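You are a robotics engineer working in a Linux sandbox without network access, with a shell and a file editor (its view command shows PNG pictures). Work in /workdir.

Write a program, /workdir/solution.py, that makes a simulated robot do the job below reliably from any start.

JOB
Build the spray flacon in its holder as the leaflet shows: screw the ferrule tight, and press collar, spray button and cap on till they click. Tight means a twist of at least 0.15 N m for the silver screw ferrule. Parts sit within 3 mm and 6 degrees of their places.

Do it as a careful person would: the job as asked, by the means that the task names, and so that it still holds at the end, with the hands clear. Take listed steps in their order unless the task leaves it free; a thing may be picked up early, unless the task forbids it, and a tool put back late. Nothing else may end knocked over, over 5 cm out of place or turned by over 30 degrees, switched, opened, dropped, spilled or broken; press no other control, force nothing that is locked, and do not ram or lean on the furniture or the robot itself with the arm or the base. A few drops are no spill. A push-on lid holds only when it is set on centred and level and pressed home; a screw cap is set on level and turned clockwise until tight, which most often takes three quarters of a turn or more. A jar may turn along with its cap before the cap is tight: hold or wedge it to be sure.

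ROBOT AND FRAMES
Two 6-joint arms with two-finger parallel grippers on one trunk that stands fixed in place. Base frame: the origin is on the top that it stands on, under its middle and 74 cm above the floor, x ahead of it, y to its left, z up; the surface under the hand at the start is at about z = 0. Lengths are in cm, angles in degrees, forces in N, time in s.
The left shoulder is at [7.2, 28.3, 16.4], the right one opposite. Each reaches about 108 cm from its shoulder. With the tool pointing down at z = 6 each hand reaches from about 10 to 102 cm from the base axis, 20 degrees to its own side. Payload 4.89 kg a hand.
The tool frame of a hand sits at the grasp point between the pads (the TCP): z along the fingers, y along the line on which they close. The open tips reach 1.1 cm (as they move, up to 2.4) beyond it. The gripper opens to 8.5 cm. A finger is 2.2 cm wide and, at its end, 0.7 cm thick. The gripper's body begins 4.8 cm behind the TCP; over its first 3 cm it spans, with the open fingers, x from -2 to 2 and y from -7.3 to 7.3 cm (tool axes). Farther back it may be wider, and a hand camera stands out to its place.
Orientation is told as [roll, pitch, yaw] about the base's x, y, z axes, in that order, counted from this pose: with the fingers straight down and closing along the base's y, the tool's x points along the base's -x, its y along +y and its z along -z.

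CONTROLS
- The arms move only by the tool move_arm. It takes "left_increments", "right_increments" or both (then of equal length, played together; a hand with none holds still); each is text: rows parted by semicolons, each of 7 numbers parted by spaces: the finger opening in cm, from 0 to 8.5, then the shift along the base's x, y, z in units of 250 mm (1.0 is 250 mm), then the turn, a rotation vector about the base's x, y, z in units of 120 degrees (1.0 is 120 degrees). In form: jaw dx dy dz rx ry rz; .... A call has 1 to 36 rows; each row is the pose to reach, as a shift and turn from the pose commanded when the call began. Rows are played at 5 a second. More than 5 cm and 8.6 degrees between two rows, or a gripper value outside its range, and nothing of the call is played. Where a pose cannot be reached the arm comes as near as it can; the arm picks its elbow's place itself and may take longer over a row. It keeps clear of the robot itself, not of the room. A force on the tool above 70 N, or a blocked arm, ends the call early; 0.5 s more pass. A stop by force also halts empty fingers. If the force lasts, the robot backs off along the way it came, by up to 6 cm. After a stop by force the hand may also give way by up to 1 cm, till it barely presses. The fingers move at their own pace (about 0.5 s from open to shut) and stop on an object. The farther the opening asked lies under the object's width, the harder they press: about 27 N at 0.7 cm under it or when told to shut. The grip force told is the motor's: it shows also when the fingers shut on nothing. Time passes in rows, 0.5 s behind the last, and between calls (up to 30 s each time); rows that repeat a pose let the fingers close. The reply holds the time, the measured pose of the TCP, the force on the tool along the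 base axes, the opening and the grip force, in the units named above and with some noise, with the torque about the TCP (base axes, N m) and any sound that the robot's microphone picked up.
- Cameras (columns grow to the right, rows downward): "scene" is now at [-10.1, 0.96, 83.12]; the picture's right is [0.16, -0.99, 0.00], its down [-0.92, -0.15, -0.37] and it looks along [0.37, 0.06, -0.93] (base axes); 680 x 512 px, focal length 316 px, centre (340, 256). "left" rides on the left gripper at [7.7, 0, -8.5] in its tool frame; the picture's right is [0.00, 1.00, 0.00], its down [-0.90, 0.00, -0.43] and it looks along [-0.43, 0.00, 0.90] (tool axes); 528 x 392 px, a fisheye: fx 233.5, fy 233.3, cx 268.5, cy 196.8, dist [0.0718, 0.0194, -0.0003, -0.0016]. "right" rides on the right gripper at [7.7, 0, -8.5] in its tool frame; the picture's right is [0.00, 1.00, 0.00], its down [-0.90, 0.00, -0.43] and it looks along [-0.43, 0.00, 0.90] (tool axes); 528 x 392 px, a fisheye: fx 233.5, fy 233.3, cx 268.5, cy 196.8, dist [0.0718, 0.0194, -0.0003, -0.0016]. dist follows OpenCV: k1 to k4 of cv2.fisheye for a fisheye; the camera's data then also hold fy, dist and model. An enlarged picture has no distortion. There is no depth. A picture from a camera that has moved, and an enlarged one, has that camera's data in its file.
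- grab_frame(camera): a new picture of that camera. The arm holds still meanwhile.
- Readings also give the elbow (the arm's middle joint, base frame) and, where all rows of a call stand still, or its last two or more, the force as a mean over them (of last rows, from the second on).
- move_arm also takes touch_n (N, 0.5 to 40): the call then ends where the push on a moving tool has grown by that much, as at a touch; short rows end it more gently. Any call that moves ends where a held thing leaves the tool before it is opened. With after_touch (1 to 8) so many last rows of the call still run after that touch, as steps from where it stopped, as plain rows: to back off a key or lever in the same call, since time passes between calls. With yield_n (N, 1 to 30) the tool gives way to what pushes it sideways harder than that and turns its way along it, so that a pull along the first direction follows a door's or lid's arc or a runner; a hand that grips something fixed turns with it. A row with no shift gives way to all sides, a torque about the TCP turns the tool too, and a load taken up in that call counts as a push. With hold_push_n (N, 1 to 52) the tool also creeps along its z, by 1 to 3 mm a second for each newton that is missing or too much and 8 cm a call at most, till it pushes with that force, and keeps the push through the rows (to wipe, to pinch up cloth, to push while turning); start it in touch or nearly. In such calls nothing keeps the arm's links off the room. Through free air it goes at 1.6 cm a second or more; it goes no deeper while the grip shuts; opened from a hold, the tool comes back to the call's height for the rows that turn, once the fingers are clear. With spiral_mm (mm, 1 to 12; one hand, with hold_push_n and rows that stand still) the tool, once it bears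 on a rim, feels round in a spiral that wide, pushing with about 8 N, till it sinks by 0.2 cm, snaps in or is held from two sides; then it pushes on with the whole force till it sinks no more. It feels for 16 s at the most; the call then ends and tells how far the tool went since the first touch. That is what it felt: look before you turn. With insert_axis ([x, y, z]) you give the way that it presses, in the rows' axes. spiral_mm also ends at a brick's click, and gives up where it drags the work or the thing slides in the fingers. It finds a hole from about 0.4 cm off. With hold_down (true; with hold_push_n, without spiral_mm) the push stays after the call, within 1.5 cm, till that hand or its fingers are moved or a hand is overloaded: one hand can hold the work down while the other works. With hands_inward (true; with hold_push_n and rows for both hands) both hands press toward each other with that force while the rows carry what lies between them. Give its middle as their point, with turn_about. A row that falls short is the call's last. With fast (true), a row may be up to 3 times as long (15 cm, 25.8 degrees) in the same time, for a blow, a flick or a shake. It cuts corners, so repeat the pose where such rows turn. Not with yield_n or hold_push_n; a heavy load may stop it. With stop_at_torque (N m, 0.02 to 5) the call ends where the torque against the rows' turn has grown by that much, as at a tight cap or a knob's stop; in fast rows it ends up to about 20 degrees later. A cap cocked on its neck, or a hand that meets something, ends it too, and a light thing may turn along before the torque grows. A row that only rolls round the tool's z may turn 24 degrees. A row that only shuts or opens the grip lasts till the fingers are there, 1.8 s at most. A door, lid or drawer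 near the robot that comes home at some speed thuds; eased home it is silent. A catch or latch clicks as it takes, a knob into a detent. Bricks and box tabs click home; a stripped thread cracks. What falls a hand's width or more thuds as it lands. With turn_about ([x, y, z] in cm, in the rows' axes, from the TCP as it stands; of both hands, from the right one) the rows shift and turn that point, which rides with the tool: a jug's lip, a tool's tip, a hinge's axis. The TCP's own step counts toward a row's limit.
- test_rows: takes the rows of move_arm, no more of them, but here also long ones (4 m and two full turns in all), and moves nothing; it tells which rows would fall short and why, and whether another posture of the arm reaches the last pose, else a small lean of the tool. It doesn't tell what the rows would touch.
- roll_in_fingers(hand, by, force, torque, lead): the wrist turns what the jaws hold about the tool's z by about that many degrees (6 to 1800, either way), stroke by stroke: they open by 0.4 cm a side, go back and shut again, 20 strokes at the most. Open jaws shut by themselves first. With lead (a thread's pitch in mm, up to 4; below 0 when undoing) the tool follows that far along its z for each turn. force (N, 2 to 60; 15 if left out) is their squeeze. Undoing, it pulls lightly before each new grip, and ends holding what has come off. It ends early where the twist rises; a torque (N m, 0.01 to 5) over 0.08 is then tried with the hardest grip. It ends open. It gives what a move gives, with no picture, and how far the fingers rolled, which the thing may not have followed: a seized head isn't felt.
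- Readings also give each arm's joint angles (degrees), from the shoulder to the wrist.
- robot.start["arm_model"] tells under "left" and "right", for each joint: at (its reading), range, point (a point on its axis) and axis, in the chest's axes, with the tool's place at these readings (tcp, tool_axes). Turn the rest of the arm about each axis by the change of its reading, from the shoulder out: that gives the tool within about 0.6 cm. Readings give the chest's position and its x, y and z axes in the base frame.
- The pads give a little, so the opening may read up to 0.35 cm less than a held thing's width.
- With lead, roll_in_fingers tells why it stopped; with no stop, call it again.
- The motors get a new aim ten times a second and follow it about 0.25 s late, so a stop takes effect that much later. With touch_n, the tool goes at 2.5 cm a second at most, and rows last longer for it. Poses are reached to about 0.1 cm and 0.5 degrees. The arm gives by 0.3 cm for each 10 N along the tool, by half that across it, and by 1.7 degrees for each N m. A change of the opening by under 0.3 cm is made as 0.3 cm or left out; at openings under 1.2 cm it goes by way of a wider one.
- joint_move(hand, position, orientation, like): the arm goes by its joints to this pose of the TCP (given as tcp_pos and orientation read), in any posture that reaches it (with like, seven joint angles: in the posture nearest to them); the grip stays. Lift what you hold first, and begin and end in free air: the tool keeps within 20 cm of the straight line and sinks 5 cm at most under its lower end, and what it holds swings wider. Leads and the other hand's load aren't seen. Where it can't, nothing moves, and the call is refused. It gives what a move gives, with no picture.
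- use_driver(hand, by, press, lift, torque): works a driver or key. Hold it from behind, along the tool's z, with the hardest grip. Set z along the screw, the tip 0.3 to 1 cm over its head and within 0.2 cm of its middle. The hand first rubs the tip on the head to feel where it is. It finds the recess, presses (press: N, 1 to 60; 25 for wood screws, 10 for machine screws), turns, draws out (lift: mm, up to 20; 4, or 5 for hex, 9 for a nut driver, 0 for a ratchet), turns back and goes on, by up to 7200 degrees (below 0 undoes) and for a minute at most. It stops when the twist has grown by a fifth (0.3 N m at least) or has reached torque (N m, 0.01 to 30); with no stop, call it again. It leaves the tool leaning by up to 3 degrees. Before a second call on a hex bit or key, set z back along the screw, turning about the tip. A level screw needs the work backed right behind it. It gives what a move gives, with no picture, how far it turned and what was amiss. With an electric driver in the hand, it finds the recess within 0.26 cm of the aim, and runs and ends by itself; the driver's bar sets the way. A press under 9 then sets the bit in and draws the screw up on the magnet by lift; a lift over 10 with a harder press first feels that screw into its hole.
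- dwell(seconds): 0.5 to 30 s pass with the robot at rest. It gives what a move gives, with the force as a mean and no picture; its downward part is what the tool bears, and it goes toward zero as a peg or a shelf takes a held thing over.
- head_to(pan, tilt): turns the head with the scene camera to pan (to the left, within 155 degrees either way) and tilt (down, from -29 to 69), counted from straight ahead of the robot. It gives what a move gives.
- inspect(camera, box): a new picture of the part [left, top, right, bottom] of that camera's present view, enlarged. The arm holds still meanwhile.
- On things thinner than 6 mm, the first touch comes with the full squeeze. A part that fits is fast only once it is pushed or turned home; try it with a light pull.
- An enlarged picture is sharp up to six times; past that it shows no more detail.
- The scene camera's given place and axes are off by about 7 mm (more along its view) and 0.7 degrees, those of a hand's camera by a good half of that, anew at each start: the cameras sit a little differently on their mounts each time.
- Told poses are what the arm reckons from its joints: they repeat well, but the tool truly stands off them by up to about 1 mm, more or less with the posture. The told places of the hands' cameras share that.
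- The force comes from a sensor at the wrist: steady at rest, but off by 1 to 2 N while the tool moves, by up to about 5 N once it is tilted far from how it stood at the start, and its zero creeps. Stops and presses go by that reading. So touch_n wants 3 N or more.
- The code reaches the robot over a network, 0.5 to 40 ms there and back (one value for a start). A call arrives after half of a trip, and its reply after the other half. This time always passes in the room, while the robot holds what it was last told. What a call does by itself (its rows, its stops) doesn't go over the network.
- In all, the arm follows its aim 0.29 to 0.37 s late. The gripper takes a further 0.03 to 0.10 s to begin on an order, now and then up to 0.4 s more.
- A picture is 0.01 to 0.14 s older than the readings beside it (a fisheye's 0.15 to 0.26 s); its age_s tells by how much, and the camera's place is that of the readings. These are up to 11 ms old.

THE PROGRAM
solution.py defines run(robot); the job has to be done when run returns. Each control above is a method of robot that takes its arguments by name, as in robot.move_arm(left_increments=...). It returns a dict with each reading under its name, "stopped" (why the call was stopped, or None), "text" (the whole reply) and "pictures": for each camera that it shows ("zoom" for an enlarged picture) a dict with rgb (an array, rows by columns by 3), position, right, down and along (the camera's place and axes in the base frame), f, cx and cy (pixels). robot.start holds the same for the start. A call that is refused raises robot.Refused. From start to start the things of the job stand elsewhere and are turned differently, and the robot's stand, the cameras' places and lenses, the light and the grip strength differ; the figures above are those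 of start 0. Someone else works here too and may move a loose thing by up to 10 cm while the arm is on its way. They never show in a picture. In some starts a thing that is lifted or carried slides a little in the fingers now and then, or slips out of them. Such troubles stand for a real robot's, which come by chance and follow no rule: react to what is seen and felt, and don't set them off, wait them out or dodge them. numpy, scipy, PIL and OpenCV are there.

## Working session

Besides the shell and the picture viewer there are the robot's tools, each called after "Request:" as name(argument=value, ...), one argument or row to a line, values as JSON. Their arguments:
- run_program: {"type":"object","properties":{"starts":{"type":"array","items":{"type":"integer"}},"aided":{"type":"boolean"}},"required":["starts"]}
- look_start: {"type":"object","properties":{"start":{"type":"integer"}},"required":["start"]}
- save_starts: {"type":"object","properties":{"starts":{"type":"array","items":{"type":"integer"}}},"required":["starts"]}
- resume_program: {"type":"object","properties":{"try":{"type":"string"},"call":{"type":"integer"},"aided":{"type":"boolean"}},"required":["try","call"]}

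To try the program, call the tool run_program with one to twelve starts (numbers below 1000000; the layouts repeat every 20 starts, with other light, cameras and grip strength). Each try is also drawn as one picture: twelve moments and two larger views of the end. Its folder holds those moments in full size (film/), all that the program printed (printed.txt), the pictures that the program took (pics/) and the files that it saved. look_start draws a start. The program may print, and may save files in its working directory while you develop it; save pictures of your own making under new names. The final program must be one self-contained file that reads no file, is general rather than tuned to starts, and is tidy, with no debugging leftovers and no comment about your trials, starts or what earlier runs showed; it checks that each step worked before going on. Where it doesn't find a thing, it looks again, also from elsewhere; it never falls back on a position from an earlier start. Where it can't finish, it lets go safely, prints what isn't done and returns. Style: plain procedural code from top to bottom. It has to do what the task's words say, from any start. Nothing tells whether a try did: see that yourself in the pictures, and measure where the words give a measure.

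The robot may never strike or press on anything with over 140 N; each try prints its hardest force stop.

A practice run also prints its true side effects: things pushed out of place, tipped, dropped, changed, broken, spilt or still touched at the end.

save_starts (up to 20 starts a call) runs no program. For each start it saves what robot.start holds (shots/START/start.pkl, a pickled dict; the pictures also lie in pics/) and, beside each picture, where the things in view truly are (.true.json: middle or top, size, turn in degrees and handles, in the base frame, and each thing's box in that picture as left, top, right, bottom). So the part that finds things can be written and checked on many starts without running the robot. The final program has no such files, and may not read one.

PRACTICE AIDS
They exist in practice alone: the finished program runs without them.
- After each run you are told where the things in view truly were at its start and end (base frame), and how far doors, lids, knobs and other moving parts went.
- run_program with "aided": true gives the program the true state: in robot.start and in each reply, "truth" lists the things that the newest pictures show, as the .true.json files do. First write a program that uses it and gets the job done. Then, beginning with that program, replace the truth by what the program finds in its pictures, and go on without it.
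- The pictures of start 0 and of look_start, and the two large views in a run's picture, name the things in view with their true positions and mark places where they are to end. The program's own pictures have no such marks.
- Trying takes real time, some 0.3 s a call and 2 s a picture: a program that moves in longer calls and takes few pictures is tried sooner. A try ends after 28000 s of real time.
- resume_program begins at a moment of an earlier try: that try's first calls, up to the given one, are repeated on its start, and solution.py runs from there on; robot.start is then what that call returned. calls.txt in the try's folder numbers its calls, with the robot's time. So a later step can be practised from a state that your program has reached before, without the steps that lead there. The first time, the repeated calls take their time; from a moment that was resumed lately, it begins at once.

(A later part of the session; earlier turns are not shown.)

View /workdir/pics/t24.png

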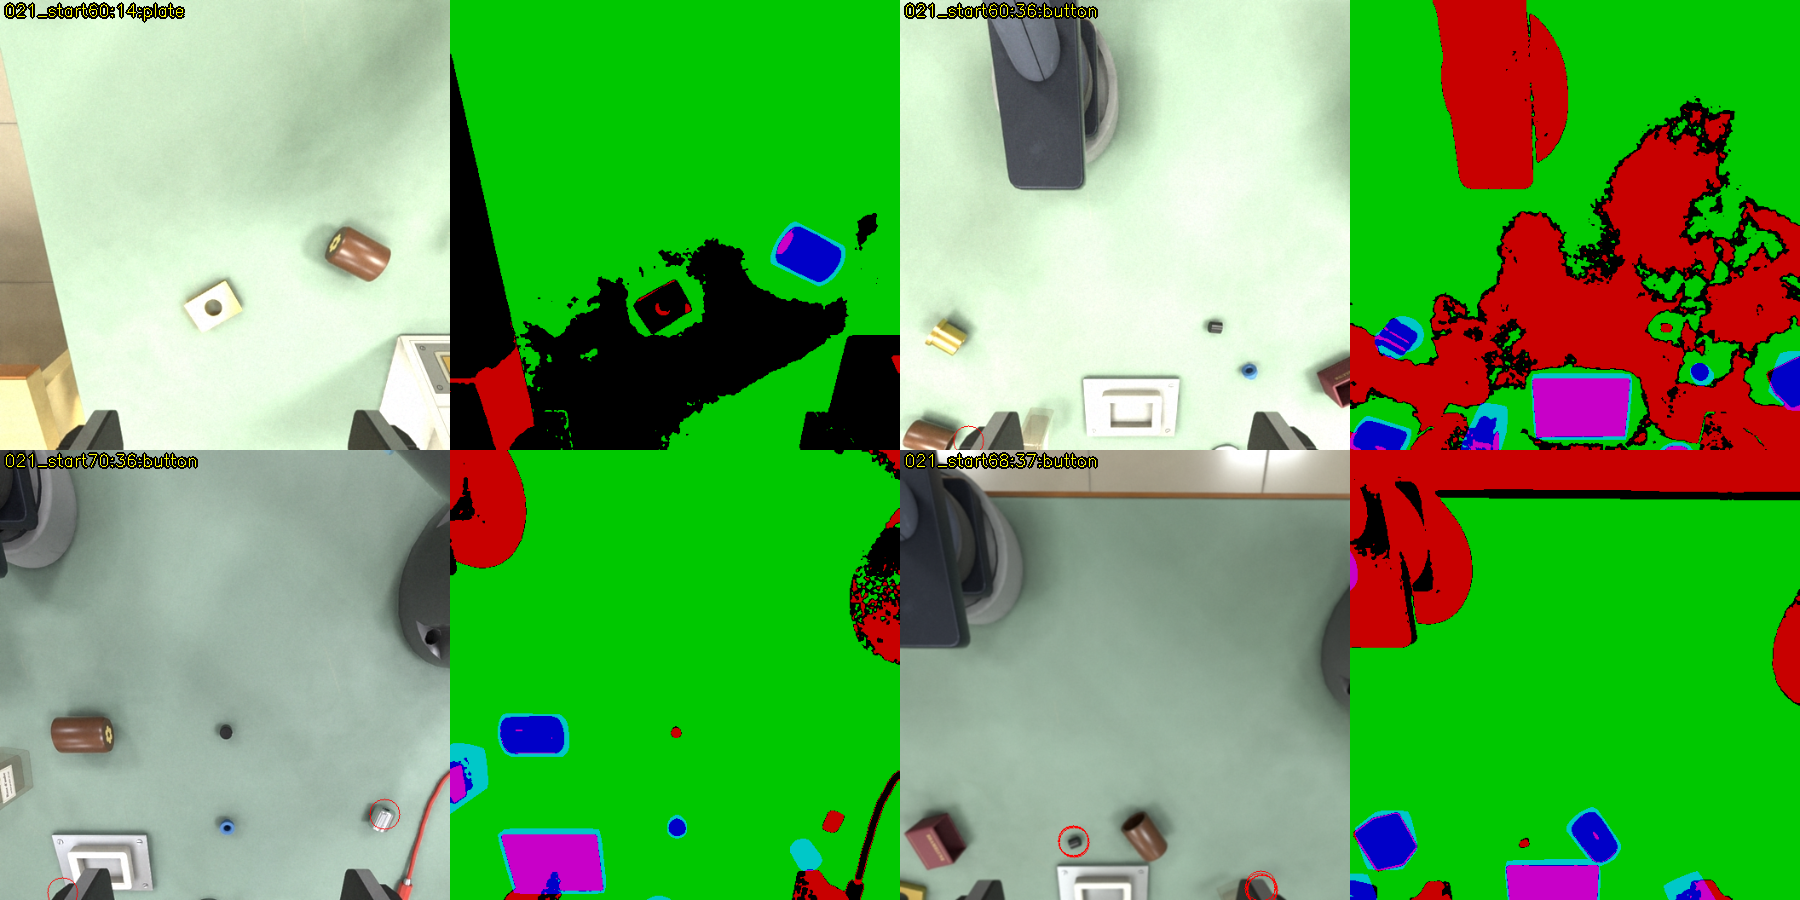

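```bash
cd /workdir && wc -l src/*.py && cat build.sh && cat src/a_head.py src/b_geom.py
```

```text
   66 src/a_head.py
  114 src/b_geom.py
  147 src/c_vision.py
  130 src/d_detect.py
  267 src/e_motion.py
  140 src/f_find.py
  285 src/g_pick.py
  244 src/h_build.py
 1393 total
#!/bin/bash
cd /workdir
cat src/*.py > solution.py
if [ "$1" != "clean" ]; then
echo "TRACE=['best_sighting','choose_grasp','sight','nozzle_direction','foot_end_checked','sink','find_seat','press_home','screw_tight','put_on','check_seat','pick_up','search_for','tip_up','lay_in_the_open','between_fingers']" >> solution.py
cat dev/hooks.py >> solution.py; fi
python -m pyflakes solution.py 2>/dev/null | head; python -c "import ast;ast.parse(open('solution.py').read())"; wc -l solution.py
"""Builds the spray flacon in its holder. Lengths are in cm, angles in degrees, forces in N."""
import cv2
import numpy as np
from scipy.ndimage import distance_transform_edt, map_coordinates
from scipy.optimize import least_squares
from scipy.spatial.transform import Rotation

# Every thing is a stack of prisms: (bottom, top, half length, half width, corner radius, solid).
SHAPES = {
    'holder': [(0, .8, 6.13, 4.54, .1, 1), (.8, 2.35, 3.8, 3., .8, 1), (.8, 2.35, 2.83, 2.03, .1, 0)],
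    'stand': [(0, .25, 2.37, 2.37, 2.37, 1), (.25, 7.75, .8, .8, .8, 1)],
    'sleeve': [(0, 3.55, 2.75, 1.95, .3, 1), (.4, 3.55, 2.43, 1.63, .05, 0)],
    'flacon': [(0, 7.25, 2.4, 1.6, .3, 1), (7.25, 9, .88, .88, .88, 1), (7.25, 9, .68, .68, .68, 0)],
    'plate': [(0, 1., 2.68, 1.9, .3, 1), (1., 1.2, 2.74, 1.94, .05, 1), (0, .84, 2.45, 1.65, .1, 0),
              (1., 1.2, 1.04, 1.04, 1.04, 0)],
    'insert': [(0, .9, .65, .65, .65, 1), (.9, 1.5, .91, .91, .91, 1), (0, 1.5, .425, .425, .425, 0)],
    'pump': [(0, 5.6, .12, .12, .12, 1), (5.6, 8.2, .4, .4, .4, 1), (8.2, 8.8, .92, .92, .92, 1),
             (8.8, 9.5, .4, .4, .4, 1), (9.5, 10.3, .2, .2, .2, 1)],
    'ferrule': [(0, 2.45, 1.2, 1.2, 1.2, 1), (2.45, 2.6, 1.09, 1.09, 1.09, 1), (0, 2.6, .45, .45, .45, 0),
                (0, 2.25, .98, .98, .98, 0)],
    'collar': [(0, .35, 1.8, 1.8, 1.8, 1), (.35, 3.02, 1.47, 1.47, 1.47, 1), (0, 3.1, 1.25, 1.25, 1.25, 0)],
    'button': [(0, 1.32, .69, .69, .69, 1), (0, .7, .27, .27, .27, 0)],
    'cap': [(0, 5., 1.95, 1.95, 1.95, 1), (5., 5.2, 1.75, 1.75, 1.75, 1), (0, 4.6, 1.5, 1.5, 1.5, 0)],
    'arm base': [(0, 23, 7.6, 7.6, 7.6, 1)],
    'mast': [(0, 4.7, 5.2, 5.2, 5.2, 1), (4.7, 9.4, 6.8, 2.4, .5, 1)],
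    'finger': [(0, 4, 1.15, .45, .05, 1)],
}
# The tilt at which a part lies when it has fallen over, where that is not 90 degrees.
LYING = {'insert': 69, 'pump': 85, 'collar': 97}
# Colour ranges against the table's colour: (less green, warmer, brighter), as logarithms.
GREY = ((.055, .2), (-.1, .12), (-2.5, 2))
GOLD = ((-.6, .04), (.13, 2), (-3, 2))
COLOURS = {
    'holder': [GREY], 'stand': [GREY], 'pump': [GREY], 'ferrule': [GREY], 'button': [GREY],
    'sleeve': [((.22, 2), (.03, .6), (-4, .2))],
    'flacon': [((.022, .16), (-.03, .2), (-.8, 1))],
    'plate': [GOLD, ((0, .2), (-.1, .2), (.3, 2))],
    'collar': [GOLD],
    'insert': [((-.2, .4), (-2, -.14), (-3, 2))],
    'cap': [((.04, .26), (.15, .8), (-2.5, .3))],
}

# The leaflet's order, with each part's seat (height of its foot) and the fingertips' height on it.
ORDER = ['sleeve', 'flacon', 'plate', 'insert', 'pump', 'ferrule', 'collar', 'button', 'cap']
SEATS = {'sleeve': .8, 'flacon': 1.2, 'plate': 7.5, 'insert': 9.3, 'pump': 2.6, 'ferrule': 9.1,
         'collar': 8.7, 'button': 12.2, 'cap': 9.2}
TIPS = {'sleeve': 1.9, 'flacon': 4.5, 'plate': .25, 'insert': .85, 'pump': 8.15, 'ferrule': .9,
        'collar': .5, 'button': .45, 'cap': 2.6}
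CLICKING = ('collar', 'button', 'cap')
PUMP_FOOT = .6
CATCHES = {'ferrule': .45, 'collar': .2, 'button': .2, 'cap': .2}
THREAD_ANGLE = 720
TIGHT = .22
STIFFNESS = 24

DOWN = np.diag([-1., 1., -1.])
SHOULDER = 13.3
CAMERA = np.array([7.7, 0, -8.5])
SIDE = {'right': 1, 'left': -1}
PARKING = [(20, 34), (50, 32), (80, 32), (110, 38), (135, 50)]
SURVEY = [(46, -18), (28, -18), (28, 18), (46, 18)]
WIDER_SURVEY = [(36, 0), (20, 8), (20, -8), (22, 24), (38, 36), (52, 26), (52, 0), (52, -26), (38, -36), (22, -24)]

STATE = {}    # the robot, its last reply, the working hand and what that holds
ARMS = {}     # for each hand: its aim, its camera and the holder as it sees it
THINGS = {}   # name: (name, middle, rotation) of everything whose place is known


# ---------------------------------------------------------------- geometry

def turn(axis, angle):
    return Rotation.from_euler(axis, angle, degrees=True).as_matrix()


def spin(vector):
    return Rotation.from_rotvec(vector, degrees=True).as_matrix()


def wrap(angle, period=360):
    return (angle + period / 2) % period - period / 2


def length(name):
    return max(prism[1] for prism in SHAPES[name])


def radius(name):
    return max(np.hypot(a - c, b - c) + c for _, _, a, b, c, _ in SHAPES[name])


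def is_round(name):
    return SHAPES[name][0][2] == SHAPES[name][0][3]


def bulk(name):
    """The middle of a thing's volume, from the middle of its height."""
    heights, volumes = zip(*[((low + high) / 2, (high - low) * a * b) for low, high, a, b, _, solid in SHAPES[name] if solid])
    return np.array([0, 0, np.average(heights, weights=volumes) - length(name) / 2])


def outline(a, b, corner, step):
    """Points and outward normals round a rectangle with rounded corners."""
    points, normals = [], []
    for k, (sx, sy) in enumerate(((1, 1), (-1, 1), (-1, -1), (1, -1))):
        hub = np.array([sx * (a - corner), sy * (b - corner)])
        n = max(1, round(corner * 1.57 / step), 5 * (a == corner))
        for angle in np.radians(90 * (k + (np.arange(n) + .5) / n)):
            normals.append(np.array([np.cos(angle), np.sin(angle)]))
            points.append(hub + corner * normals[-1])
        out = np.round([-np.sin(k * np.pi / 2), np.cos(k * np.pi / 2)])
        side = 2 * abs(hub[k % 2])
        n = round(side / step)
        for s in (np.arange(n) + .5) / max(n, 1) * side:
            normals.append(out)
            points.append(hub + corner * out + s * np.array([-out[1], out[0]]))
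    return np.array(points), np.array(normals)


def surface(thing):
    name, middle, rotation = thing
    rings = [np.c_[xy, np.full(len(xy), z - length(name) / 2)]
             for low, high, a, b, corner, solid in SHAPES[name] if solid
             for xy in [outline(a, b, corner, .6)[0]] for z in np.linspace(low, high, int(high - low) + 2)]
    return np.vstack(rings) @ rotation.T + middle


def rests(name):
    """The ways in which a thing can rest on the table, as things at the origin, the usual one first."""
    lying = turn('y', -LYING.get(name, 90))
    ways = [np.eye(3), turn('x', 180), lying] + [lying @ turn('z', 90)] * (not is_round(name))
    ways = {'holder': ways[:1], 'stand': ways[:1], 'pump': ways[2:], 'flacon': ways[:1] + ways[2:], 'cap': ways[::-1]}.get(name, ways)
    return [(name, np.array([0, 0, -surface((name, np.zeros(3), way))[:, 2].min()]), way) for way in ways]


def inside(thing, points):
    """Which of the points lie in the material of a thing (name, middle, rotation)."""
    name, middle, rotation = thing
    x, y, z = np.moveaxis((points - middle) @ rotation, -1, 0)
    x, y, z = abs(x), abs(y), z + length(name) / 2
    filled = np.zeros(z.shape, bool)
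    for low, high, a, b, corner, solid in SHAPES[name]:
        slack = -.03 if solid else .03
        dx, dy = x - a + corner, y - b + corner
        within = np.hypot(np.maximum(dx, 0), np.maximum(dy, 0)) < corner + slack
        if solid:
            filled |= within & (z > low - slack) & (z < high + slack)
        else:
            filled &= ~(within & (z > low - slack) & (z < high + .15))
    return filled


OUTLINES = {}


def edges(thing, eye, others=()):
    """Points and tangents of the edges of a thing that can be seen from the eye."""
    name, middle, rotation = thing
    step = radius(name) / 9
    eye_local = (eye - middle) @ rotation
    rows = []
    for prism in SHAPES[name]:
        low, high, a, b, corner, solid = prism
        if (name, prism) not in OUTLINES:
            OUTLINES[name, prism] = outline(a, b, corner, step)
        xy, out = OUTLINES[name, prism]
        for z in (low, high):
            rows.append(np.c_[xy, np.full(len(xy), z), -out[:, 1], out[:, 0], np.zeros(len(xy))])
        facing = ((eye_local[:2] - xy) * out).sum(1)
        for i in np.flatnonzero(facing * np.roll(facing, 1) < 0) if solid else ():
            limb = xy[i] + (xy[i - 1] - xy[i]) * facing[i] / (facing[i] - facing[i - 1])
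            if a != b:
                limb = xy[i] if abs(out[i]).min() > .01 else xy[i - 1]
            rows += [[[*limb, z, 0, 0, 1]] for z in np.arange(low + step / 2, high, 1.5 * step)]
    rows = np.vstack(rows)
    points = (rows[:, :3] - [0, 0, length(name) / 2]) @ rotation.T + middle
    sight = eye - points
    sight /= np.linalg.norm(sight, axis=1)[:, None]
    rays = points[:, None] + sight[:, None] * np.geomspace(.08, 9, 30)[:, None]
    seen = ~np.any([inside(t, rays).any(1) for t in (thing, *others)], axis=0)
    return points[seen], rows[seen, 3:] @ rotation.T
```

```bash
cd /workdir && cat src/c_vision.py src/d_detect.py
```

```text
# ---------------------------------------------------------------- pictures

def make_view(picture, mount):
    """An enlarged picture with what is derived from it; mount corrects the told camera place."""
    view = {'rgb': picture['rgb'], 'f': picture['f'], 'bend': {},
            'centre': np.array([picture['cx'], picture['cy']]) - .5,
            'told': (np.array(picture['position'], float),
                     np.c_[picture['right'], picture['down'], picture['along']])}
    view['root'] = np.sqrt(picture['rgb'].astype(np.float32) + 10)
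    return remount(view, mount)


def remount(view, mount):
    position, axes = view['told']
    view['eye'], view['axes'] = position + axes @ mount[:3], axes @ spin(mount[3:])
    return view


def project(view, points):
    local = (points - view['eye']) @ view['axes']
    return view['centre'] + view['f'] * local[..., :2] / np.maximum(local[..., 2:], .1)


def scale(view, point):
    """Pixels to the centimetre at a point."""
    return view['f'] / max((point - view['eye']) @ view['axes'][:, 2], 1)


def in_picture(view, pixels, margin=0):
    size = np.array(view['rgb'].shape[1::-1])
    return np.all((pixels >= margin) & (pixels <= size - 1 - margin), axis=-1)


def lookup(view, image, pixels):
    """The image's values at the pixels, zero outside the picture."""
    valid = in_picture(view, pixels)
    index = np.where(valid[..., None], np.rint(pixels), 0).astype(int)
    return image[index[..., 1], index[..., 0]] * valid


def normals(view, points, tangents):
    along = project(view, points + .01 * tangents) - project(view, points)
    along /= np.linalg.norm(along, axis=1)[:, None] + 1e-9
    return np.c_[along[:, 1], -along[:, 0]]


def bend_map(view, blur):
    """Edge direction as a complex number of twice its angle, with a length near 1 on clear edges."""
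    blur = max(.8, round(blur * 2) / 2)
    if blur not in view['bend']:
        soft = cv2.GaussianBlur(view['root'], (0, 0), blur)
        g = (cv2.Sobel(soft, cv2.CV_32F, 1, 0) + 1j * cv2.Sobel(soft, cv2.CV_32F, 0, 1)) * blur / 8
        view['bend'][blur] = (g * g).sum(2) / ((abs(g) ** 2).sum(2) + .15 ** 2)
    return view['bend'][blur]


def search(view, thing, reach, yaws=(0,), others=()):
    """Slides and turns a thing over the table to where its edges fit the picture best."""
    name, middle, rotation = thing
    step = max(reach / 7, .7 / scale(view, middle))
    field = bend_map(view, .6 * step * scale(view, middle))
    grid = np.arange(-reach, reach + 1e-6, step)
    shifts = np.stack(np.meshgrid(grid, grid), -1).reshape(-1, 2)
    shifts -= shifts.mean(0)
    best = -1, thing
    for yaw in yaws:
        turned = turn('z', yaw) @ rotation
        middle = thing[1] + (rotation - turned) @ bulk(name)
        points, tangents = edges((name, middle, turned), view['eye'], others)
        if len(points) < 8:
            continue
        pixels = project(view, points)
        slopes = np.stack([project(view, points + d) - pixels for d in np.eye(3)[:2]])
        direction = (normals(view, points, tangents) @ [1, -1j]) ** 2
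        scores = (lookup(view, field, pixels + np.tensordot(shifts, slopes, 1)) * direction).real.mean(1)
        if scores.max() > best[0]:
            best = scores.max(), (name, middle + [*shifts[scores.argmax()], 0], turned)
    return best


def edge_marks(view, points, tangents, reach):
    """For each model point the nearest strong edge across it: pixel, normal and weight."""
    pixels, across = project(view, points), normals(view, points, tangents)
    if 'soft' not in view:
        view['soft'] = cv2.GaussianBlur(view['root'], (0, 0), .8)
    s = np.arange(-reach - 1, reach + 1.01, .25)
    profile = 0
    for side in (-1.5, 0, 1.5):
        q = pixels[:, None] + s[:, None] * across[:, None] + side * across[:, None, ::-1] * [1, -1]
        q = q.astype(np.float32)
        profile = profile + cv2.remap(view['soft'], q[..., 0], q[..., 1], cv2.INTER_LINEAR,
                                      borderMode=cv2.BORDER_REPLICATE) / 3
    slope = np.linalg.norm(profile[:, 8:] - profile[:, :-8], axis=2) / 2
    s = s[4:-4]
    peaks = slope * ((slope >= np.roll(slope, 1, 1)) & (slope >= np.roll(slope, -1, 1)))
    peaks[:, [0, -1]] = 0
    k = (peaks * np.exp(-(s / reach) ** 2)).argmax(1)
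    strength = peaks[np.arange(len(k)), k] * in_picture(view, pixels, 3)
    return pixels + s[k, None] * across, across, strength ** 2 / (strength ** 2 + .15 ** 2)


def shifted(thing, change):
    name, middle, rotation = thing
    return name, middle + change[:3], spin(change[3:]) @ rotation


def misfit(view, points, marks):
    pixels, across, weight = marks
    return ((project(view, points) - pixels) * across).sum(1) * weight


def refine(view, thing, freedom, others=(), reach=.15):
    """Fits a thing to the picture's edges; each row of freedom is a shift and turn it may make."""
    freedom = np.array(freedom, float)
    pixels_per_cm = scale(view, thing[1])
    for part in (1, .6, .35):
        points, tangents = edges(thing, view['eye'], others)
        if len(points) < 8:
            return 0, thing
        span = max(1.5, reach * part * pixels_per_cm)
        marks = edge_marks(view, points, tangents, span)

        def residuals(amounts):
            change = amounts @ freedom
            moved = (points - thing[1]) @ spin(change[3:]).T + thing[1] + change[:3]
            return np.r_[misfit(view, moved, marks), amounts]

        fit = least_squares(residuals, np.zeros(len(freedom)), loss='cauchy', f_scale=span / 3,
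                            diff_step=1e-3, max_nfev=15)
        thing = shifted(thing, fit.x @ freedom)
    return edge_score(view, thing, others), thing


def edge_support(view, thing, others):
    """The pixels of a thing's visible edges, and how clearly the picture has such an edge at each."""
    points, tangents = edges(thing, view['eye'], others)
    if len(points) < 8:
        return np.zeros((1, 2)), np.zeros(1)
    field = bend_map(view, .025 * scale(view, thing[1]))
    direction = (normals(view, points, tangents) @ [1, -1j]) ** 2
    return project(view, points), (lookup(view, field, project(view, points)) * direction).real


def edge_score(view, thing, others=()):
    return float(edge_support(view, thing, others)[1].mean())


# ---------------------------------------------------------------- finding things

def tints(view):
    """Each pixel's colour against the table's, which is the commonest green in the picture."""
    if 'tints' not in view:
        red, green, blue = cv2.split(np.log(cv2.GaussianBlur(view['rgb'].astype(np.float32), (0, 0), 1.2) + 1))
        values = np.dstack([(red + blue) / 2 - green, (red - blue) / 2, green])
        sample = values[::3, ::3].reshape(-1, 3)
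        sample = sample[(sample[:, 0] < -.06) & (abs(sample[:, 1]) < .2)]
        table = np.array([-.12, 0, 5])
        for span in (1, .04, .025):
            near = sample[abs(sample[:, :2] - table[:2]).max(1) < span]
            if len(near) > 50:
                table = np.median(near, axis=0)
        view['tints'] = (values - table).astype(np.float32)
        less_green, warmer, brighter = cv2.split(view['tints'])
        view['table'] = (np.hypot(less_green / .045, warmer / .09) < 1) & (brighter > -1.1)
    return view['tints']


def coloured(view, name):
    values = tints(view)
    return np.any([cv2.inRange(values, *zip(*ranges)) for ranges in COLOURS[name]], axis=0)


def silhouette(view, things, grow=0.):
    """The pixels that the things cover, each grown by so many centimetres."""
    mask = np.zeros(view['rgb'].shape[:2], np.uint8)
    for name, middle, rotation in things:
        for low, high, a, b, corner, solid in SHAPES[name]:
            xy = outline(a + grow, b + grow, corner + grow, radius(name) / 3)[0]
            local = np.vstack([np.c_[xy, np.full(len(xy), z - length(name) / 2)] for z in (low - grow, high + grow)])
            pixels = project(view, local @ rotation.T + middle)
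            if solid and abs(pixels).max() < 3000:
                cv2.fillConvexPoly(mask, cv2.convexHull(np.rint(pixels).astype(np.int32)), 1)
    return mask > 0


def table_grid(step):
    x, y = np.meshgrid(np.arange(-10, 75, step), np.arange(-65, 65, step), indexing='ij')
    return np.dstack([x, y, 0 * x])


def quality(view, thing, covered):
    """How well edges, colour and the bare table round it agree with a thing: 0 to 1."""
    body = silhouette(view, [thing])
    around = silhouette(view, [thing], 1.) & ~silhouette(view, [thing], .35) & ~covered
    if (body & ~covered).sum() < max(20, .5 * body.sum()) or not around.any():
        return 0
    colour = coloured(view, thing[0])[body & ~covered].mean()
    return edge_score(view, thing) * min(1, colour / .5) * min(1, view['table'][around].mean() / .65)


def flat_freedom(thing):
    """Sliding on the table, and turning on it where that changes the look."""
    symmetric = is_round(thing[0]) and abs(thing[2][2, 2]) > .99
    return np.diag([1, 1, 0, 0, 0, 20])[[0, 1] if symmetric else [0, 1, 5]]


def locate(view, thing, reach, others):
    """The fit and exact place of a thing that is within reach of where it is expected."""
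    freedom = flat_freedom(thing)
    thing = search(view, thing, reach, (-6, -3, 0, 3, 6) if len(freedom) > 2 else (0,), others)[1]
    return refine(view, thing, freedom, others)


def try_rest(view, rest, point, reach, others):
    """Fits a thing resting in a certain way, turned anyhow, to what the picture shows at a point."""
    name, middle, rotation = rest
    hub = rotation @ bulk(name)
    ray = point - view['eye']
    middle = view['eye'] + ray * ((middle + hub - view['eye'])[2] / ray[2]) - hub
    standing = abs(rotation[2, 2]) > .99
    yaws = [0] if standing and is_round(name) else np.arange(0, 180 if standing else 360, 6 if name == 'pump' else 12)
    return locate(view, search(view, (name, middle, rotation), reach, yaws, others)[1], .35, others)[1]


def detect(view, rest, others, count=3):
    """The likeliest places in a picture of a thing that rests in a certain way, as (quality, thing)."""
    name = rest[0]
    covered = silhouette(view, others, .3)
    grid = table_grid(.25) + [0, 0, .3 if name in ('stand', 'holder') else rest[1][2]]
    pixels = project(view, grid)
    size = 4 * min(radius(name), 4)
    own = lookup(view, coloured(view, name) & ~covered, pixels).astype(np.float32)
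    clutter = lookup(view, ~view['table'] & ~covered, pixels).astype(np.float32)
    response = cv2.GaussianBlur(own, (0, 0), size / 2) - cv2.GaussianBlur(clutter, (0, 0), 1.5 * size + 2)
    response *= in_picture(view, pixels, 4)
    found = []
    for _ in range(count):
        peak = np.unravel_index(response.argmax(), response.shape)
        if response[peak] < .06:
            break
        response[np.linalg.norm(grid - grid[peak], axis=2) < radius(name) + .8] = 0
        point = np.r_[grid[peak][:2], (rest[1] + rest[2] @ bulk(name))[2]]
        thing = try_rest(view, rest, point, .5 * radius(name) + .4, ())
        found.append((quality(view, thing, covered), thing))
    return sorted(found, key=lambda item: -item[0])


def evidence(view, thing, others):
    """What speaks for a thing in a picture: edges found count for it, edges missed against it."""
    pixels, support = edge_support(view, thing, others)
    apart = np.linalg.norm(pixels[:, None] - pixels, axis=2) / (radius(thing[0]) / 9 * scale(view, thing[1]))
    return float(((support - .3) / np.exp(-apart ** 2).sum(1)).sum()) / 40


def fit_mount(views, thing, mount, others):
    """The camera's mounting error and the place of a fixed thing, from several pictures of it."""
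    sightings = [locate(view, search(view, thing, 2., others=others)[1], .4, others)[1] for view in views]
    thing = thing[0], np.mean([seen[1] for seen in sightings], axis=0), thing[2]
    for reach in (.2, .2, .12, .08, .06):
        marked = []
        for view, seen in zip(views, sightings):
            points, tangents = edges(seen, remount(view, mount)['eye'], others)
            marks = edge_marks(view, points, tangents, max(1.5, reach * scale(view, thing[1])))
            marked.append((view, (points - seen[1]) @ seen[2], marks))

        def residuals(x):
            _, middle, rotation = shifted(thing, [x[6], x[7], 0, 0, 0, x[8]])
            rows = np.concatenate([misfit(remount(view, x[:6]), points @ rotation.T + middle, marks)
                                   for view, points, marks in marked]) / (6 * reach)
            return np.r_[6 * reach * np.sign(rows) * np.sqrt(np.log1p(rows ** 2)), 3 * x[:6]]

        x = least_squares(residuals, np.r_[mount, 0, 0, 0], max_nfev=30).x
        mount, thing = x[:6], shifted(thing, [x[6], x[7], 0, 0, 0, x[8]])
        sightings = [thing] * len(views)
    return np.mean([edge_score(remount(view, mount), thing, others) for view in views]), mount, thing
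```

```bash
cd /workdir && cat src/e_motion.py src/f_find.py
```

```text
# ---------------------------------------------------------------- moving
# A pose is (x, y, z, yaw, pitch) of the working hand; pitch 0 points the fingers straight down.

def arm():
    return ARMS[STATE['hand']]


def other_hand():
    return 'left' if STATE['hand'] == 'right' else 'right'


def reading(name):
    return np.array(STATE['reply'][STATE['hand'] + '_' + name], float)


def frame(pose):
    return np.array(pose[:3], float), turn('ZY', pose[3:]) @ DOWN


def measured():
    return reading('tcp_pos'), turn('xyz', reading('orientation')) @ DOWN


def raised(pose, by):
    return np.add(pose, [0, 0, by, 0, 0])


def at_height(pose, z):
    return raised(pose, z - pose[2])


def adopt_measured_pose():
    joints = reading('joint angles')
    roughly = SIDE[STATE['hand']] * (joints[0] - joints[6])
    _, pitch, yaw = reading('orientation')
    pitch = next((p for p in (0, -30, 60) if abs(pitch - p) < 3), pitch)
    arm().update(pose=np.r_[reading('tcp_pos'), roughly + wrap(yaw - roughly), pitch], aim=measured(), checks=0)


def trim_aim():
    """Draws the reckoned aim towards where the hand has come to rest in free air."""
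    arm()['checks'] += 1
    gain = max(.3, 1 / arm()['checks'])
    (position, rotation), (goal, turned) = measured(), arm()['aim']
    twist = Rotation.from_matrix(rotation @ turned.T).as_rotvec(degrees=True)
    arm()['aim'] = goal + gain * (position - goal), spin(gain * twist) @ turned


def waypoints(path, step, swing):
    poses = [arm()['pose']]
    for goal in path:
        change = goal - poses[-1]
        count = int(np.ceil(max(np.linalg.norm(change[:3]) / step, np.linalg.norm(change[3:]) / swing) - 1e-6))
        poses += [poses[-1] + change * (k + 1) / count for k in range(count)]
    return poses[1:]


def increments(poses):
    position, rotation = arm()['aim']
    rows = []
    for goal, turned in map(frame, poses):
        twist = Rotation.from_matrix(turned @ rotation.T).as_rotvec(degrees=True)
        rows.append(' '.join('%.5f' % v for v in (arm()['jaw'], *(goal - position) / 25, *twist / 120)))
    return {STATE['hand'] + '_increments': '; '.join(rows)}


def reachable(path):
    poses = waypoints(path, 12, 30) or [arm()['pose']]
    try:
        return 'fall short' not in STATE['robot'].test_rows(**increments(poses[-36:]))['text']
    except STATE['robot'].Refused:
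        return False


def move(path=(), jaw=None, hold=0, step=4.5, swing=8., **options):
    """Moves the working hand through the poses; True if it got to the last one unhindered."""
    if jaw is not None:
        arm()['jaw'] = float(np.clip(jaw, 0, 8.5))
    poses = waypoints(path, step, swing)
    poses += (poses[-1:] or [arm()['pose']]) * hold
    for first in range(0, len(poses), 36):
        chunk, before = poses[first:first + 36], arm()['pose']
        reply = STATE['reply'] = STATE['robot'].move_arm(**increments(chunk), **options)
        STATE['clicked'] |= 'heard: snap' in reply['text'] or 'heard: click' in reply['text']
        arm()['pose'], arm()['aim'] = chunk[-1], frame(chunk[-1])
        (position, rotation), (goal, turned) = measured(), arm()['aim']
        astray = np.linalg.norm(position - goal) > .25 or abs(rotation - turned).max() > .03
        if reply['stopped'] or astray or 'hold_push_n' in options:
            adopt_measured_pose()
            if 'touch_n' in options and np.allclose(np.delete(chunk[-1] - before, 2), 0):
                arm()['pose'] = at_height(before, position[2])
                arm()['aim'] = frame(arm()['pose'])
            return False
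    return True


def glide(path, **options):
    """A move through free air that ends at rest."""
    if not move(path, hold=2, **options):
        return False
    trim_aim()
    return True


def look(point, half):
    """An enlarged picture round a point, so many pixels of the camera's own picture to each side."""
    position, rotation = measured()
    axes, lens = arm()['camera']
    x, y, z = ((point - position) @ rotation - CAMERA) @ axes
    aside = np.hypot(x, y) + 1e-6
    pixel = [lens['cx'], lens['cy']] + lens['f'] * np.arctan2(aside, z) * np.array([x, y]) / aside
    corner = np.clip(pixel - half, 0, np.array(lens['rgb'].shape[1::-1]) - 2 * half)
    box = [int(v) for v in (*corner, *corner + 2 * half)]
    picture = STATE['robot'].inspect(camera=STATE['hand'], box=box)['pictures']['zoom']
    arm()['offsets'].append(picture['position'] - position - rotation @ CAMERA)
    picture = dict(picture, position=picture['position'] - np.median(arm()['offsets'], axis=0))
    return make_view(picture, arm()['mount'])


def tip_reach(width):
    """How far the fingertips stand out beyond the tool's point at an opening."""
    return np.sqrt(5.715 ** 2 - (width / 2 - .6) ** 2) - 3.315


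def fingers():
    """The two fingers as things, for what they hide."""
    position, rotation = measured()
    width = float(reading('grip_width'))
    return [('finger', position + rotation @ [0, side * (width / 2 + .4), tip_reach(width) - 2], rotation)
            for side in (-1, 1)]


# ---------------------------------------------------------------- keeping clear

def heading(hand, point):
    """The direction in which the arm stretches when its wrist is over a point."""
    x, y = np.subtract(point[:2], ARMS[hand]['base'])
    return np.degrees(np.arctan2(y, x) - SIDE[hand] * np.arcsin(min(1, SHOULDER / np.hypot(x, y))))


def within_wrist(hand, point, yaw):
    """The yaw, give or take whole turns, that the wrist can reach over a point, or None."""
    offset = wrap(yaw - heading(hand, point))
    return heading(hand, point) + offset if abs(offset) < 166 else None


def hand_balls(hand, pose, jaw):
    """Balls (x, y, z, radius) that cover fingers, gripper, camera, wrist and the forearm's end."""
    tip, y = tip_reach(jaw), jaw / 2
    half = [(x, y + out, tip - back, r) for x in (-.65, .65)
            for out, back, r in ((.4, .45, .45), (.55, 1.5, .6), (.7, 2.6, .7), (1.2, 3.8, .9), (2.2, 5, 1.1))]
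    half += [(0, 5.6, -6.5, 1.3), (0, 5.2, -8.5, 1.3), (0, 2.8, -6.6, 1.9)]
    balls = np.array(half + [(x, -y, z, r) for x, y, z, r in half]
                     + [(0, 0, z, 4) for z in (-10.5, -14, -18)] + [(7.7, 0, -9.5, 2.3), (5, 0, -12, 2)])
    position, rotation = frame(pose)
    balls[:, :3] = balls[:, :3] @ rotation.T + position
    wrist = position - 24.2 * rotation[:, 2]
    forward, leftward, _ = turn('z', heading(hand, wrist)).T
    link = np.cross(rotation[:, 2], leftward)
    knuckle = wrist - 10 * link / np.linalg.norm(link)
    forearm = knuckle - SHOULDER * SIDE[hand] * leftward
    links = [wrist, knuckle, (knuckle + forearm) / 2, forearm, forearm - 8 * forward + [0, 0, 2]]
    return np.vstack([balls, np.c_[links, np.full(len(links), 5.)]])


def obstacles(leave_out=None):
    """Columns (x, y, height) of the known things, and of the clutter with sloping and upright sides."""
    known = [surface(thing) for name, thing in THINGS.items() if name != leave_out]
    return [np.vstack(STATE['own body'] + known), *STATE['clutter']]


def gap(balls, columns):
    """The least distance between the balls and the columns."""
    near = columns[np.all((columns[:, :2] > balls[:, :2].min(0) - 8) & (columns[:, :2] < balls[:, :2].max(0) + 8), 1)]
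    if not len(near):
        return 8
    apart = balls[:, None, :3] - near
    apart[..., 2] = np.maximum(apart[..., 2], 0)
    return (np.linalg.norm(apart, axis=2) - balls[:, 3:]).min()


def crowding(balls, columns):
    """Zero with room all round, and growing as the balls come near or into things."""
    return sum(weight * max(0, 1.2 - gap(balls, c)) for weight, c in zip((3, 1.5, .3), columns))


def map_clutter():
    """Marks whatever is neither bare table nor a known thing, as high as the pictures allow."""
    grid = table_grid(1.)
    heights = np.full(grid.shape[:2], 27.)
    pictured = np.zeros(grid.shape[:2], bool)
    for view in STATE['overviews']:
        tints(view)
        view['free'] = view.get('free', view['table']) | silhouette(view, THINGS.values(), .5)
        free = cv2.medianBlur(view['free'].astype(np.uint8), 5)
        pictured |= in_picture(view, project(view, grid))
        for z in range(0, 27, 2):
            heights = np.where(lookup(view, free, project(view, grid + [0, 0, z])), np.minimum(heights, z), heights)
    heights *= pictured
    sloping = np.minimum(heights, 2.8 * distance_transform_edt(heights > 0))
    STATE['clutter'] = [np.c_[grid[heights > 0][:, :2], h[heights > 0]] for h in (sloping, heights)]


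def free_places(room):
    """Places on the table with nothing within so many centimetres."""
    columns = obstacles()
    return [np.array([x, y]) for x in range(16, 49, 4) for y in range(-34, 35, 4)
            if min(gap(np.array([[x, y, 0, room]]), c) for c in columns) > 0]


def carried(pose):
    """The held part where it is when the hand is at a pose."""
    name, middle, rotation = STATE['held']
    position, turned = frame(pose)
    return name, position + turned @ middle, turned @ rotation


def route(goal, start=None):
    """The lowest path up, across and down to a pose that clears everything."""
    start, held = arm()['pose'] if start is None else start, STATE['held']
    columns = obstacles()
    for height in np.arange(max(start[2], goal[2]), 33, 3):
        clear = True
        for share in np.linspace(0, 1, int(np.linalg.norm((goal - start) * [1, 1, 0, .15, .3]) / 3) + 2):
            pose = at_height(start + (goal - start) * share, height)
            balls = hand_balls(STATE['hand'], pose, arm()['jaw'])
            if held:
                load = surface(carried(pose))
                balls = np.vstack([balls, np.c_[load, np.zeros(len(load))][::4]])
            clear = clear and gap(balls, columns[0]) > 1.4 and gap(balls, columns[1]) > 1.4
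        if clear:
            break
    else:
        height = max(start[2], goal[2], 33)
    return [at_height(start, height), at_height(goal, height), goal]


def travel(goal, jaw=None):
    """Goes to a pose through free air and comes to rest there."""
    goal = np.array(goal, float)
    if jaw is not None:
        arm()['jaw'] = min(jaw, 8.5)
    if glide(route(goal)):
        return True
    return not STATE['reply']['stopped'] and np.linalg.norm(arm()['pose'] - goal) < 3 and glide([goal])


def parking_path():
    """The arc on which the working arm swings outwards and back, out of the other's way."""
    side = SIDE[STATE['hand']]
    return [np.r_[arm()['base'] + (turn('z', -side * angle) @ [reach, SHOULDER * side, 0])[:2], 40, -side * angle, 0]
            for angle, reach in PARKING]


def park():
    if not move([at_height(arm()['pose'], 40)] + parking_path()):
        raise RuntimeError('the %s arm cannot get out of the way' % STATE['hand'])


def switch_to(hand):
    if hand != STATE['hand']:
        park()
        THINGS['holder'] = ARMS[hand].get('holder', THINGS['holder'])
        STATE['hand'] = hand
        move(parking_path()[::-1])


# ---------------------------------------------------------------- looking round

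def all_but(*names):
    return [thing for name, thing in THINGS.items() if name not in names]


def yaw_of(thing):
    """The direction of a standing thing's long side, or that in which a lying thing's foot points."""
    rotation = thing[2]
    x, y, _ = rotation[:, 0] if abs(rotation[2, 2]) > .7 else -rotation[:, 2]
    return np.degrees(np.arctan2(y, x))


def upright(thing):
    return thing[2][2, 2] > .95


def overviews(places, height):
    """Pictures from above those of the places that the working hand can get to, one after the other."""
    for x, y in places:
        pose = np.array([x, y, height, 0, 0.])
        if reachable(route(pose)) and travel(pose, jaw=8.5):
            yield look(np.array([x - 2, y, 0]), 125)


def best_sighting(views, name):
    """Where the pictures agree best that a thing is, or None."""
    found = [item for view in views for item in detect(view, name, usual_rest(name), all_but(name))]
    found = [(score, thing) for score, thing in found if score > .42]

    def support(item):
        return item[0] + .15 * sum(s for s, t in found if np.linalg.norm(t[1] - item[1][1]) < 1.5)

    return max(found, key=support)[1] if found else None


def calibrate():
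    """Measures the holder and the working hand's camera together, from four sides."""
    holder = THINGS['holder']
    x, y = holder[1][:2]
    views = []
    for dx, dy, yaw in ((-2, -5, 0), (-2, 5, 0), (0, 0, 90), (0, 0, -90)):
        point = np.array([x + dx, y + dy, max(15, stack_top() + 6)])
        if not travel([*point, heading(STATE['hand'], point) + wrap(yaw - heading(STATE['hand'], point)), 0], 8.5):
            continue
        views.append(look(holder[1], 85))
    if len(views) < 3:
        raise RuntimeError('the holder cannot be reached')
    score, mount, holder = fit_mount(views, holder, arm()['mount'], all_but('holder'))
    if score < .4:
        raise RuntimeError('the holder is not seen clearly')
    arm()['mount'] = mount
    arm()['holder'] = THINGS['holder'] = holder


def survey():
    """Finds the holder, the pump's stand and the loose parts, and maps everything else."""
    views = STATE['overviews'] = list(overviews(SURVEY, 36))
    for name in ('holder', 'sleeve', 'cap', 'plate', 'collar', 'insert', 'stand', 'flacon', 'ferrule', 'button'):
        thing = best_sighting(views, name)
        if thing is not None:
            THINGS[name] = thing
        elif name in ('holder', 'stand'):
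            search_for(name)
        if name == 'stand':
            THINGS['pump'] = pump_in_stand()
        if name == 'holder':
            map_clutter()
            calibrate()
            for view in views:
                remount(view, arm()['mount'])
    map_clutter()
    switch_to(other_hand())
    calibrate()


def pump_in_stand():
    return 'pump', np.r_[THINGS['stand'][1][:2], PUMP_FOOT + length('pump') / 2], np.eye(3)


def search_for(name, near=None):
    """Looks for a thing whose place is not known: first round where it was, then everywhere."""
    THINGS.pop(name, None)
    places = SURVEY + WIDER_SURVEY
    if near is not None:
        places = [near[:2]] + sorted(places, key=lambda place: np.linalg.norm(place - near[:2]))
    for hand in (STATE['hand'], other_hand()):
        switch_to(hand)
        for view in overviews(places, 28):
            thing = best_sighting([view], name)
            if thing is not None:
                THINGS[name] = thing
                map_clutter()
                return
    raise RuntimeError('the %s is not to be found' % name)


def sight(view, name):
    """A part's exact place in a close picture: where it is expected, or elsewhere in it, or None."""
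    others = all_but(name) + fingers()
    if name == 'pump':
        THINGS['stand'] = locate(view, THINGS['stand'], 1., all_but('stand'))[1]
        return locate(view, pump_in_stand(), .6, all_but(name) + fingers())[1]
    thing = locate(view, THINGS[name], .8, others)[1]
    if quality(view, thing, silhouette(view, others, .3)) > .42:
        return thing
    found = detect(view, name, usual_rest(name), others)
    return found[0][1] if found and found[0][0] > .45 else None


def ring_harmonic(view, thing, radii, height, order, image):
    """The angle at which a pattern with so many repeats round a thing's axis peaks, and its strength."""
    name, middle, rotation = thing
    angles = np.radians(np.arange(0, 360, 3))
    ring = np.c_[np.cos(angles), np.sin(angles), 0 * angles]
    points = np.array([r * ring + [0, 0, height - length(name) / 2] for r in radii]) @ rotation.T + middle
    wave = (lookup(view, image, project(view, points)).mean(0) * np.exp(1j * order * angles)).mean()
    return np.degrees(np.angle(wave)) / order, abs(wave)


def nozzle_direction(view, button):
    """The direction of the light nozzle on the button's side, or None if it faces away."""
    _, middle, _ = button
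    towards = view['eye'] - middle
    angles = np.degrees(np.arctan2(towards[1], towards[0])) + np.arange(-75, 76)
    light = view['root'].min(2)

    def band(z, spread):
        around = np.radians(angles[:, None] + np.linspace(-spread, spread, 5))
        points = np.dstack([.7 * np.cos(around), .7 * np.sin(around), np.full(around.shape, z - .66)]) + middle
        return lookup(view, light, project(view, points)).mean(1)

    contrast = (band(.82, 7) + band(.95, 14) + band(1.06, 7)) / 3 - np.maximum(band(.4, 10), band(.55, 10))
    if contrast.max() < 1.:
        return None
    peak = (contrast > contrast.max() / 2) & (abs(angles - angles[contrast.argmax()]) < 30)
    angle = np.average(angles[peak], weights=contrast[peak])
    return angle if abs(angle - angles.mean()) < 52 else None
```

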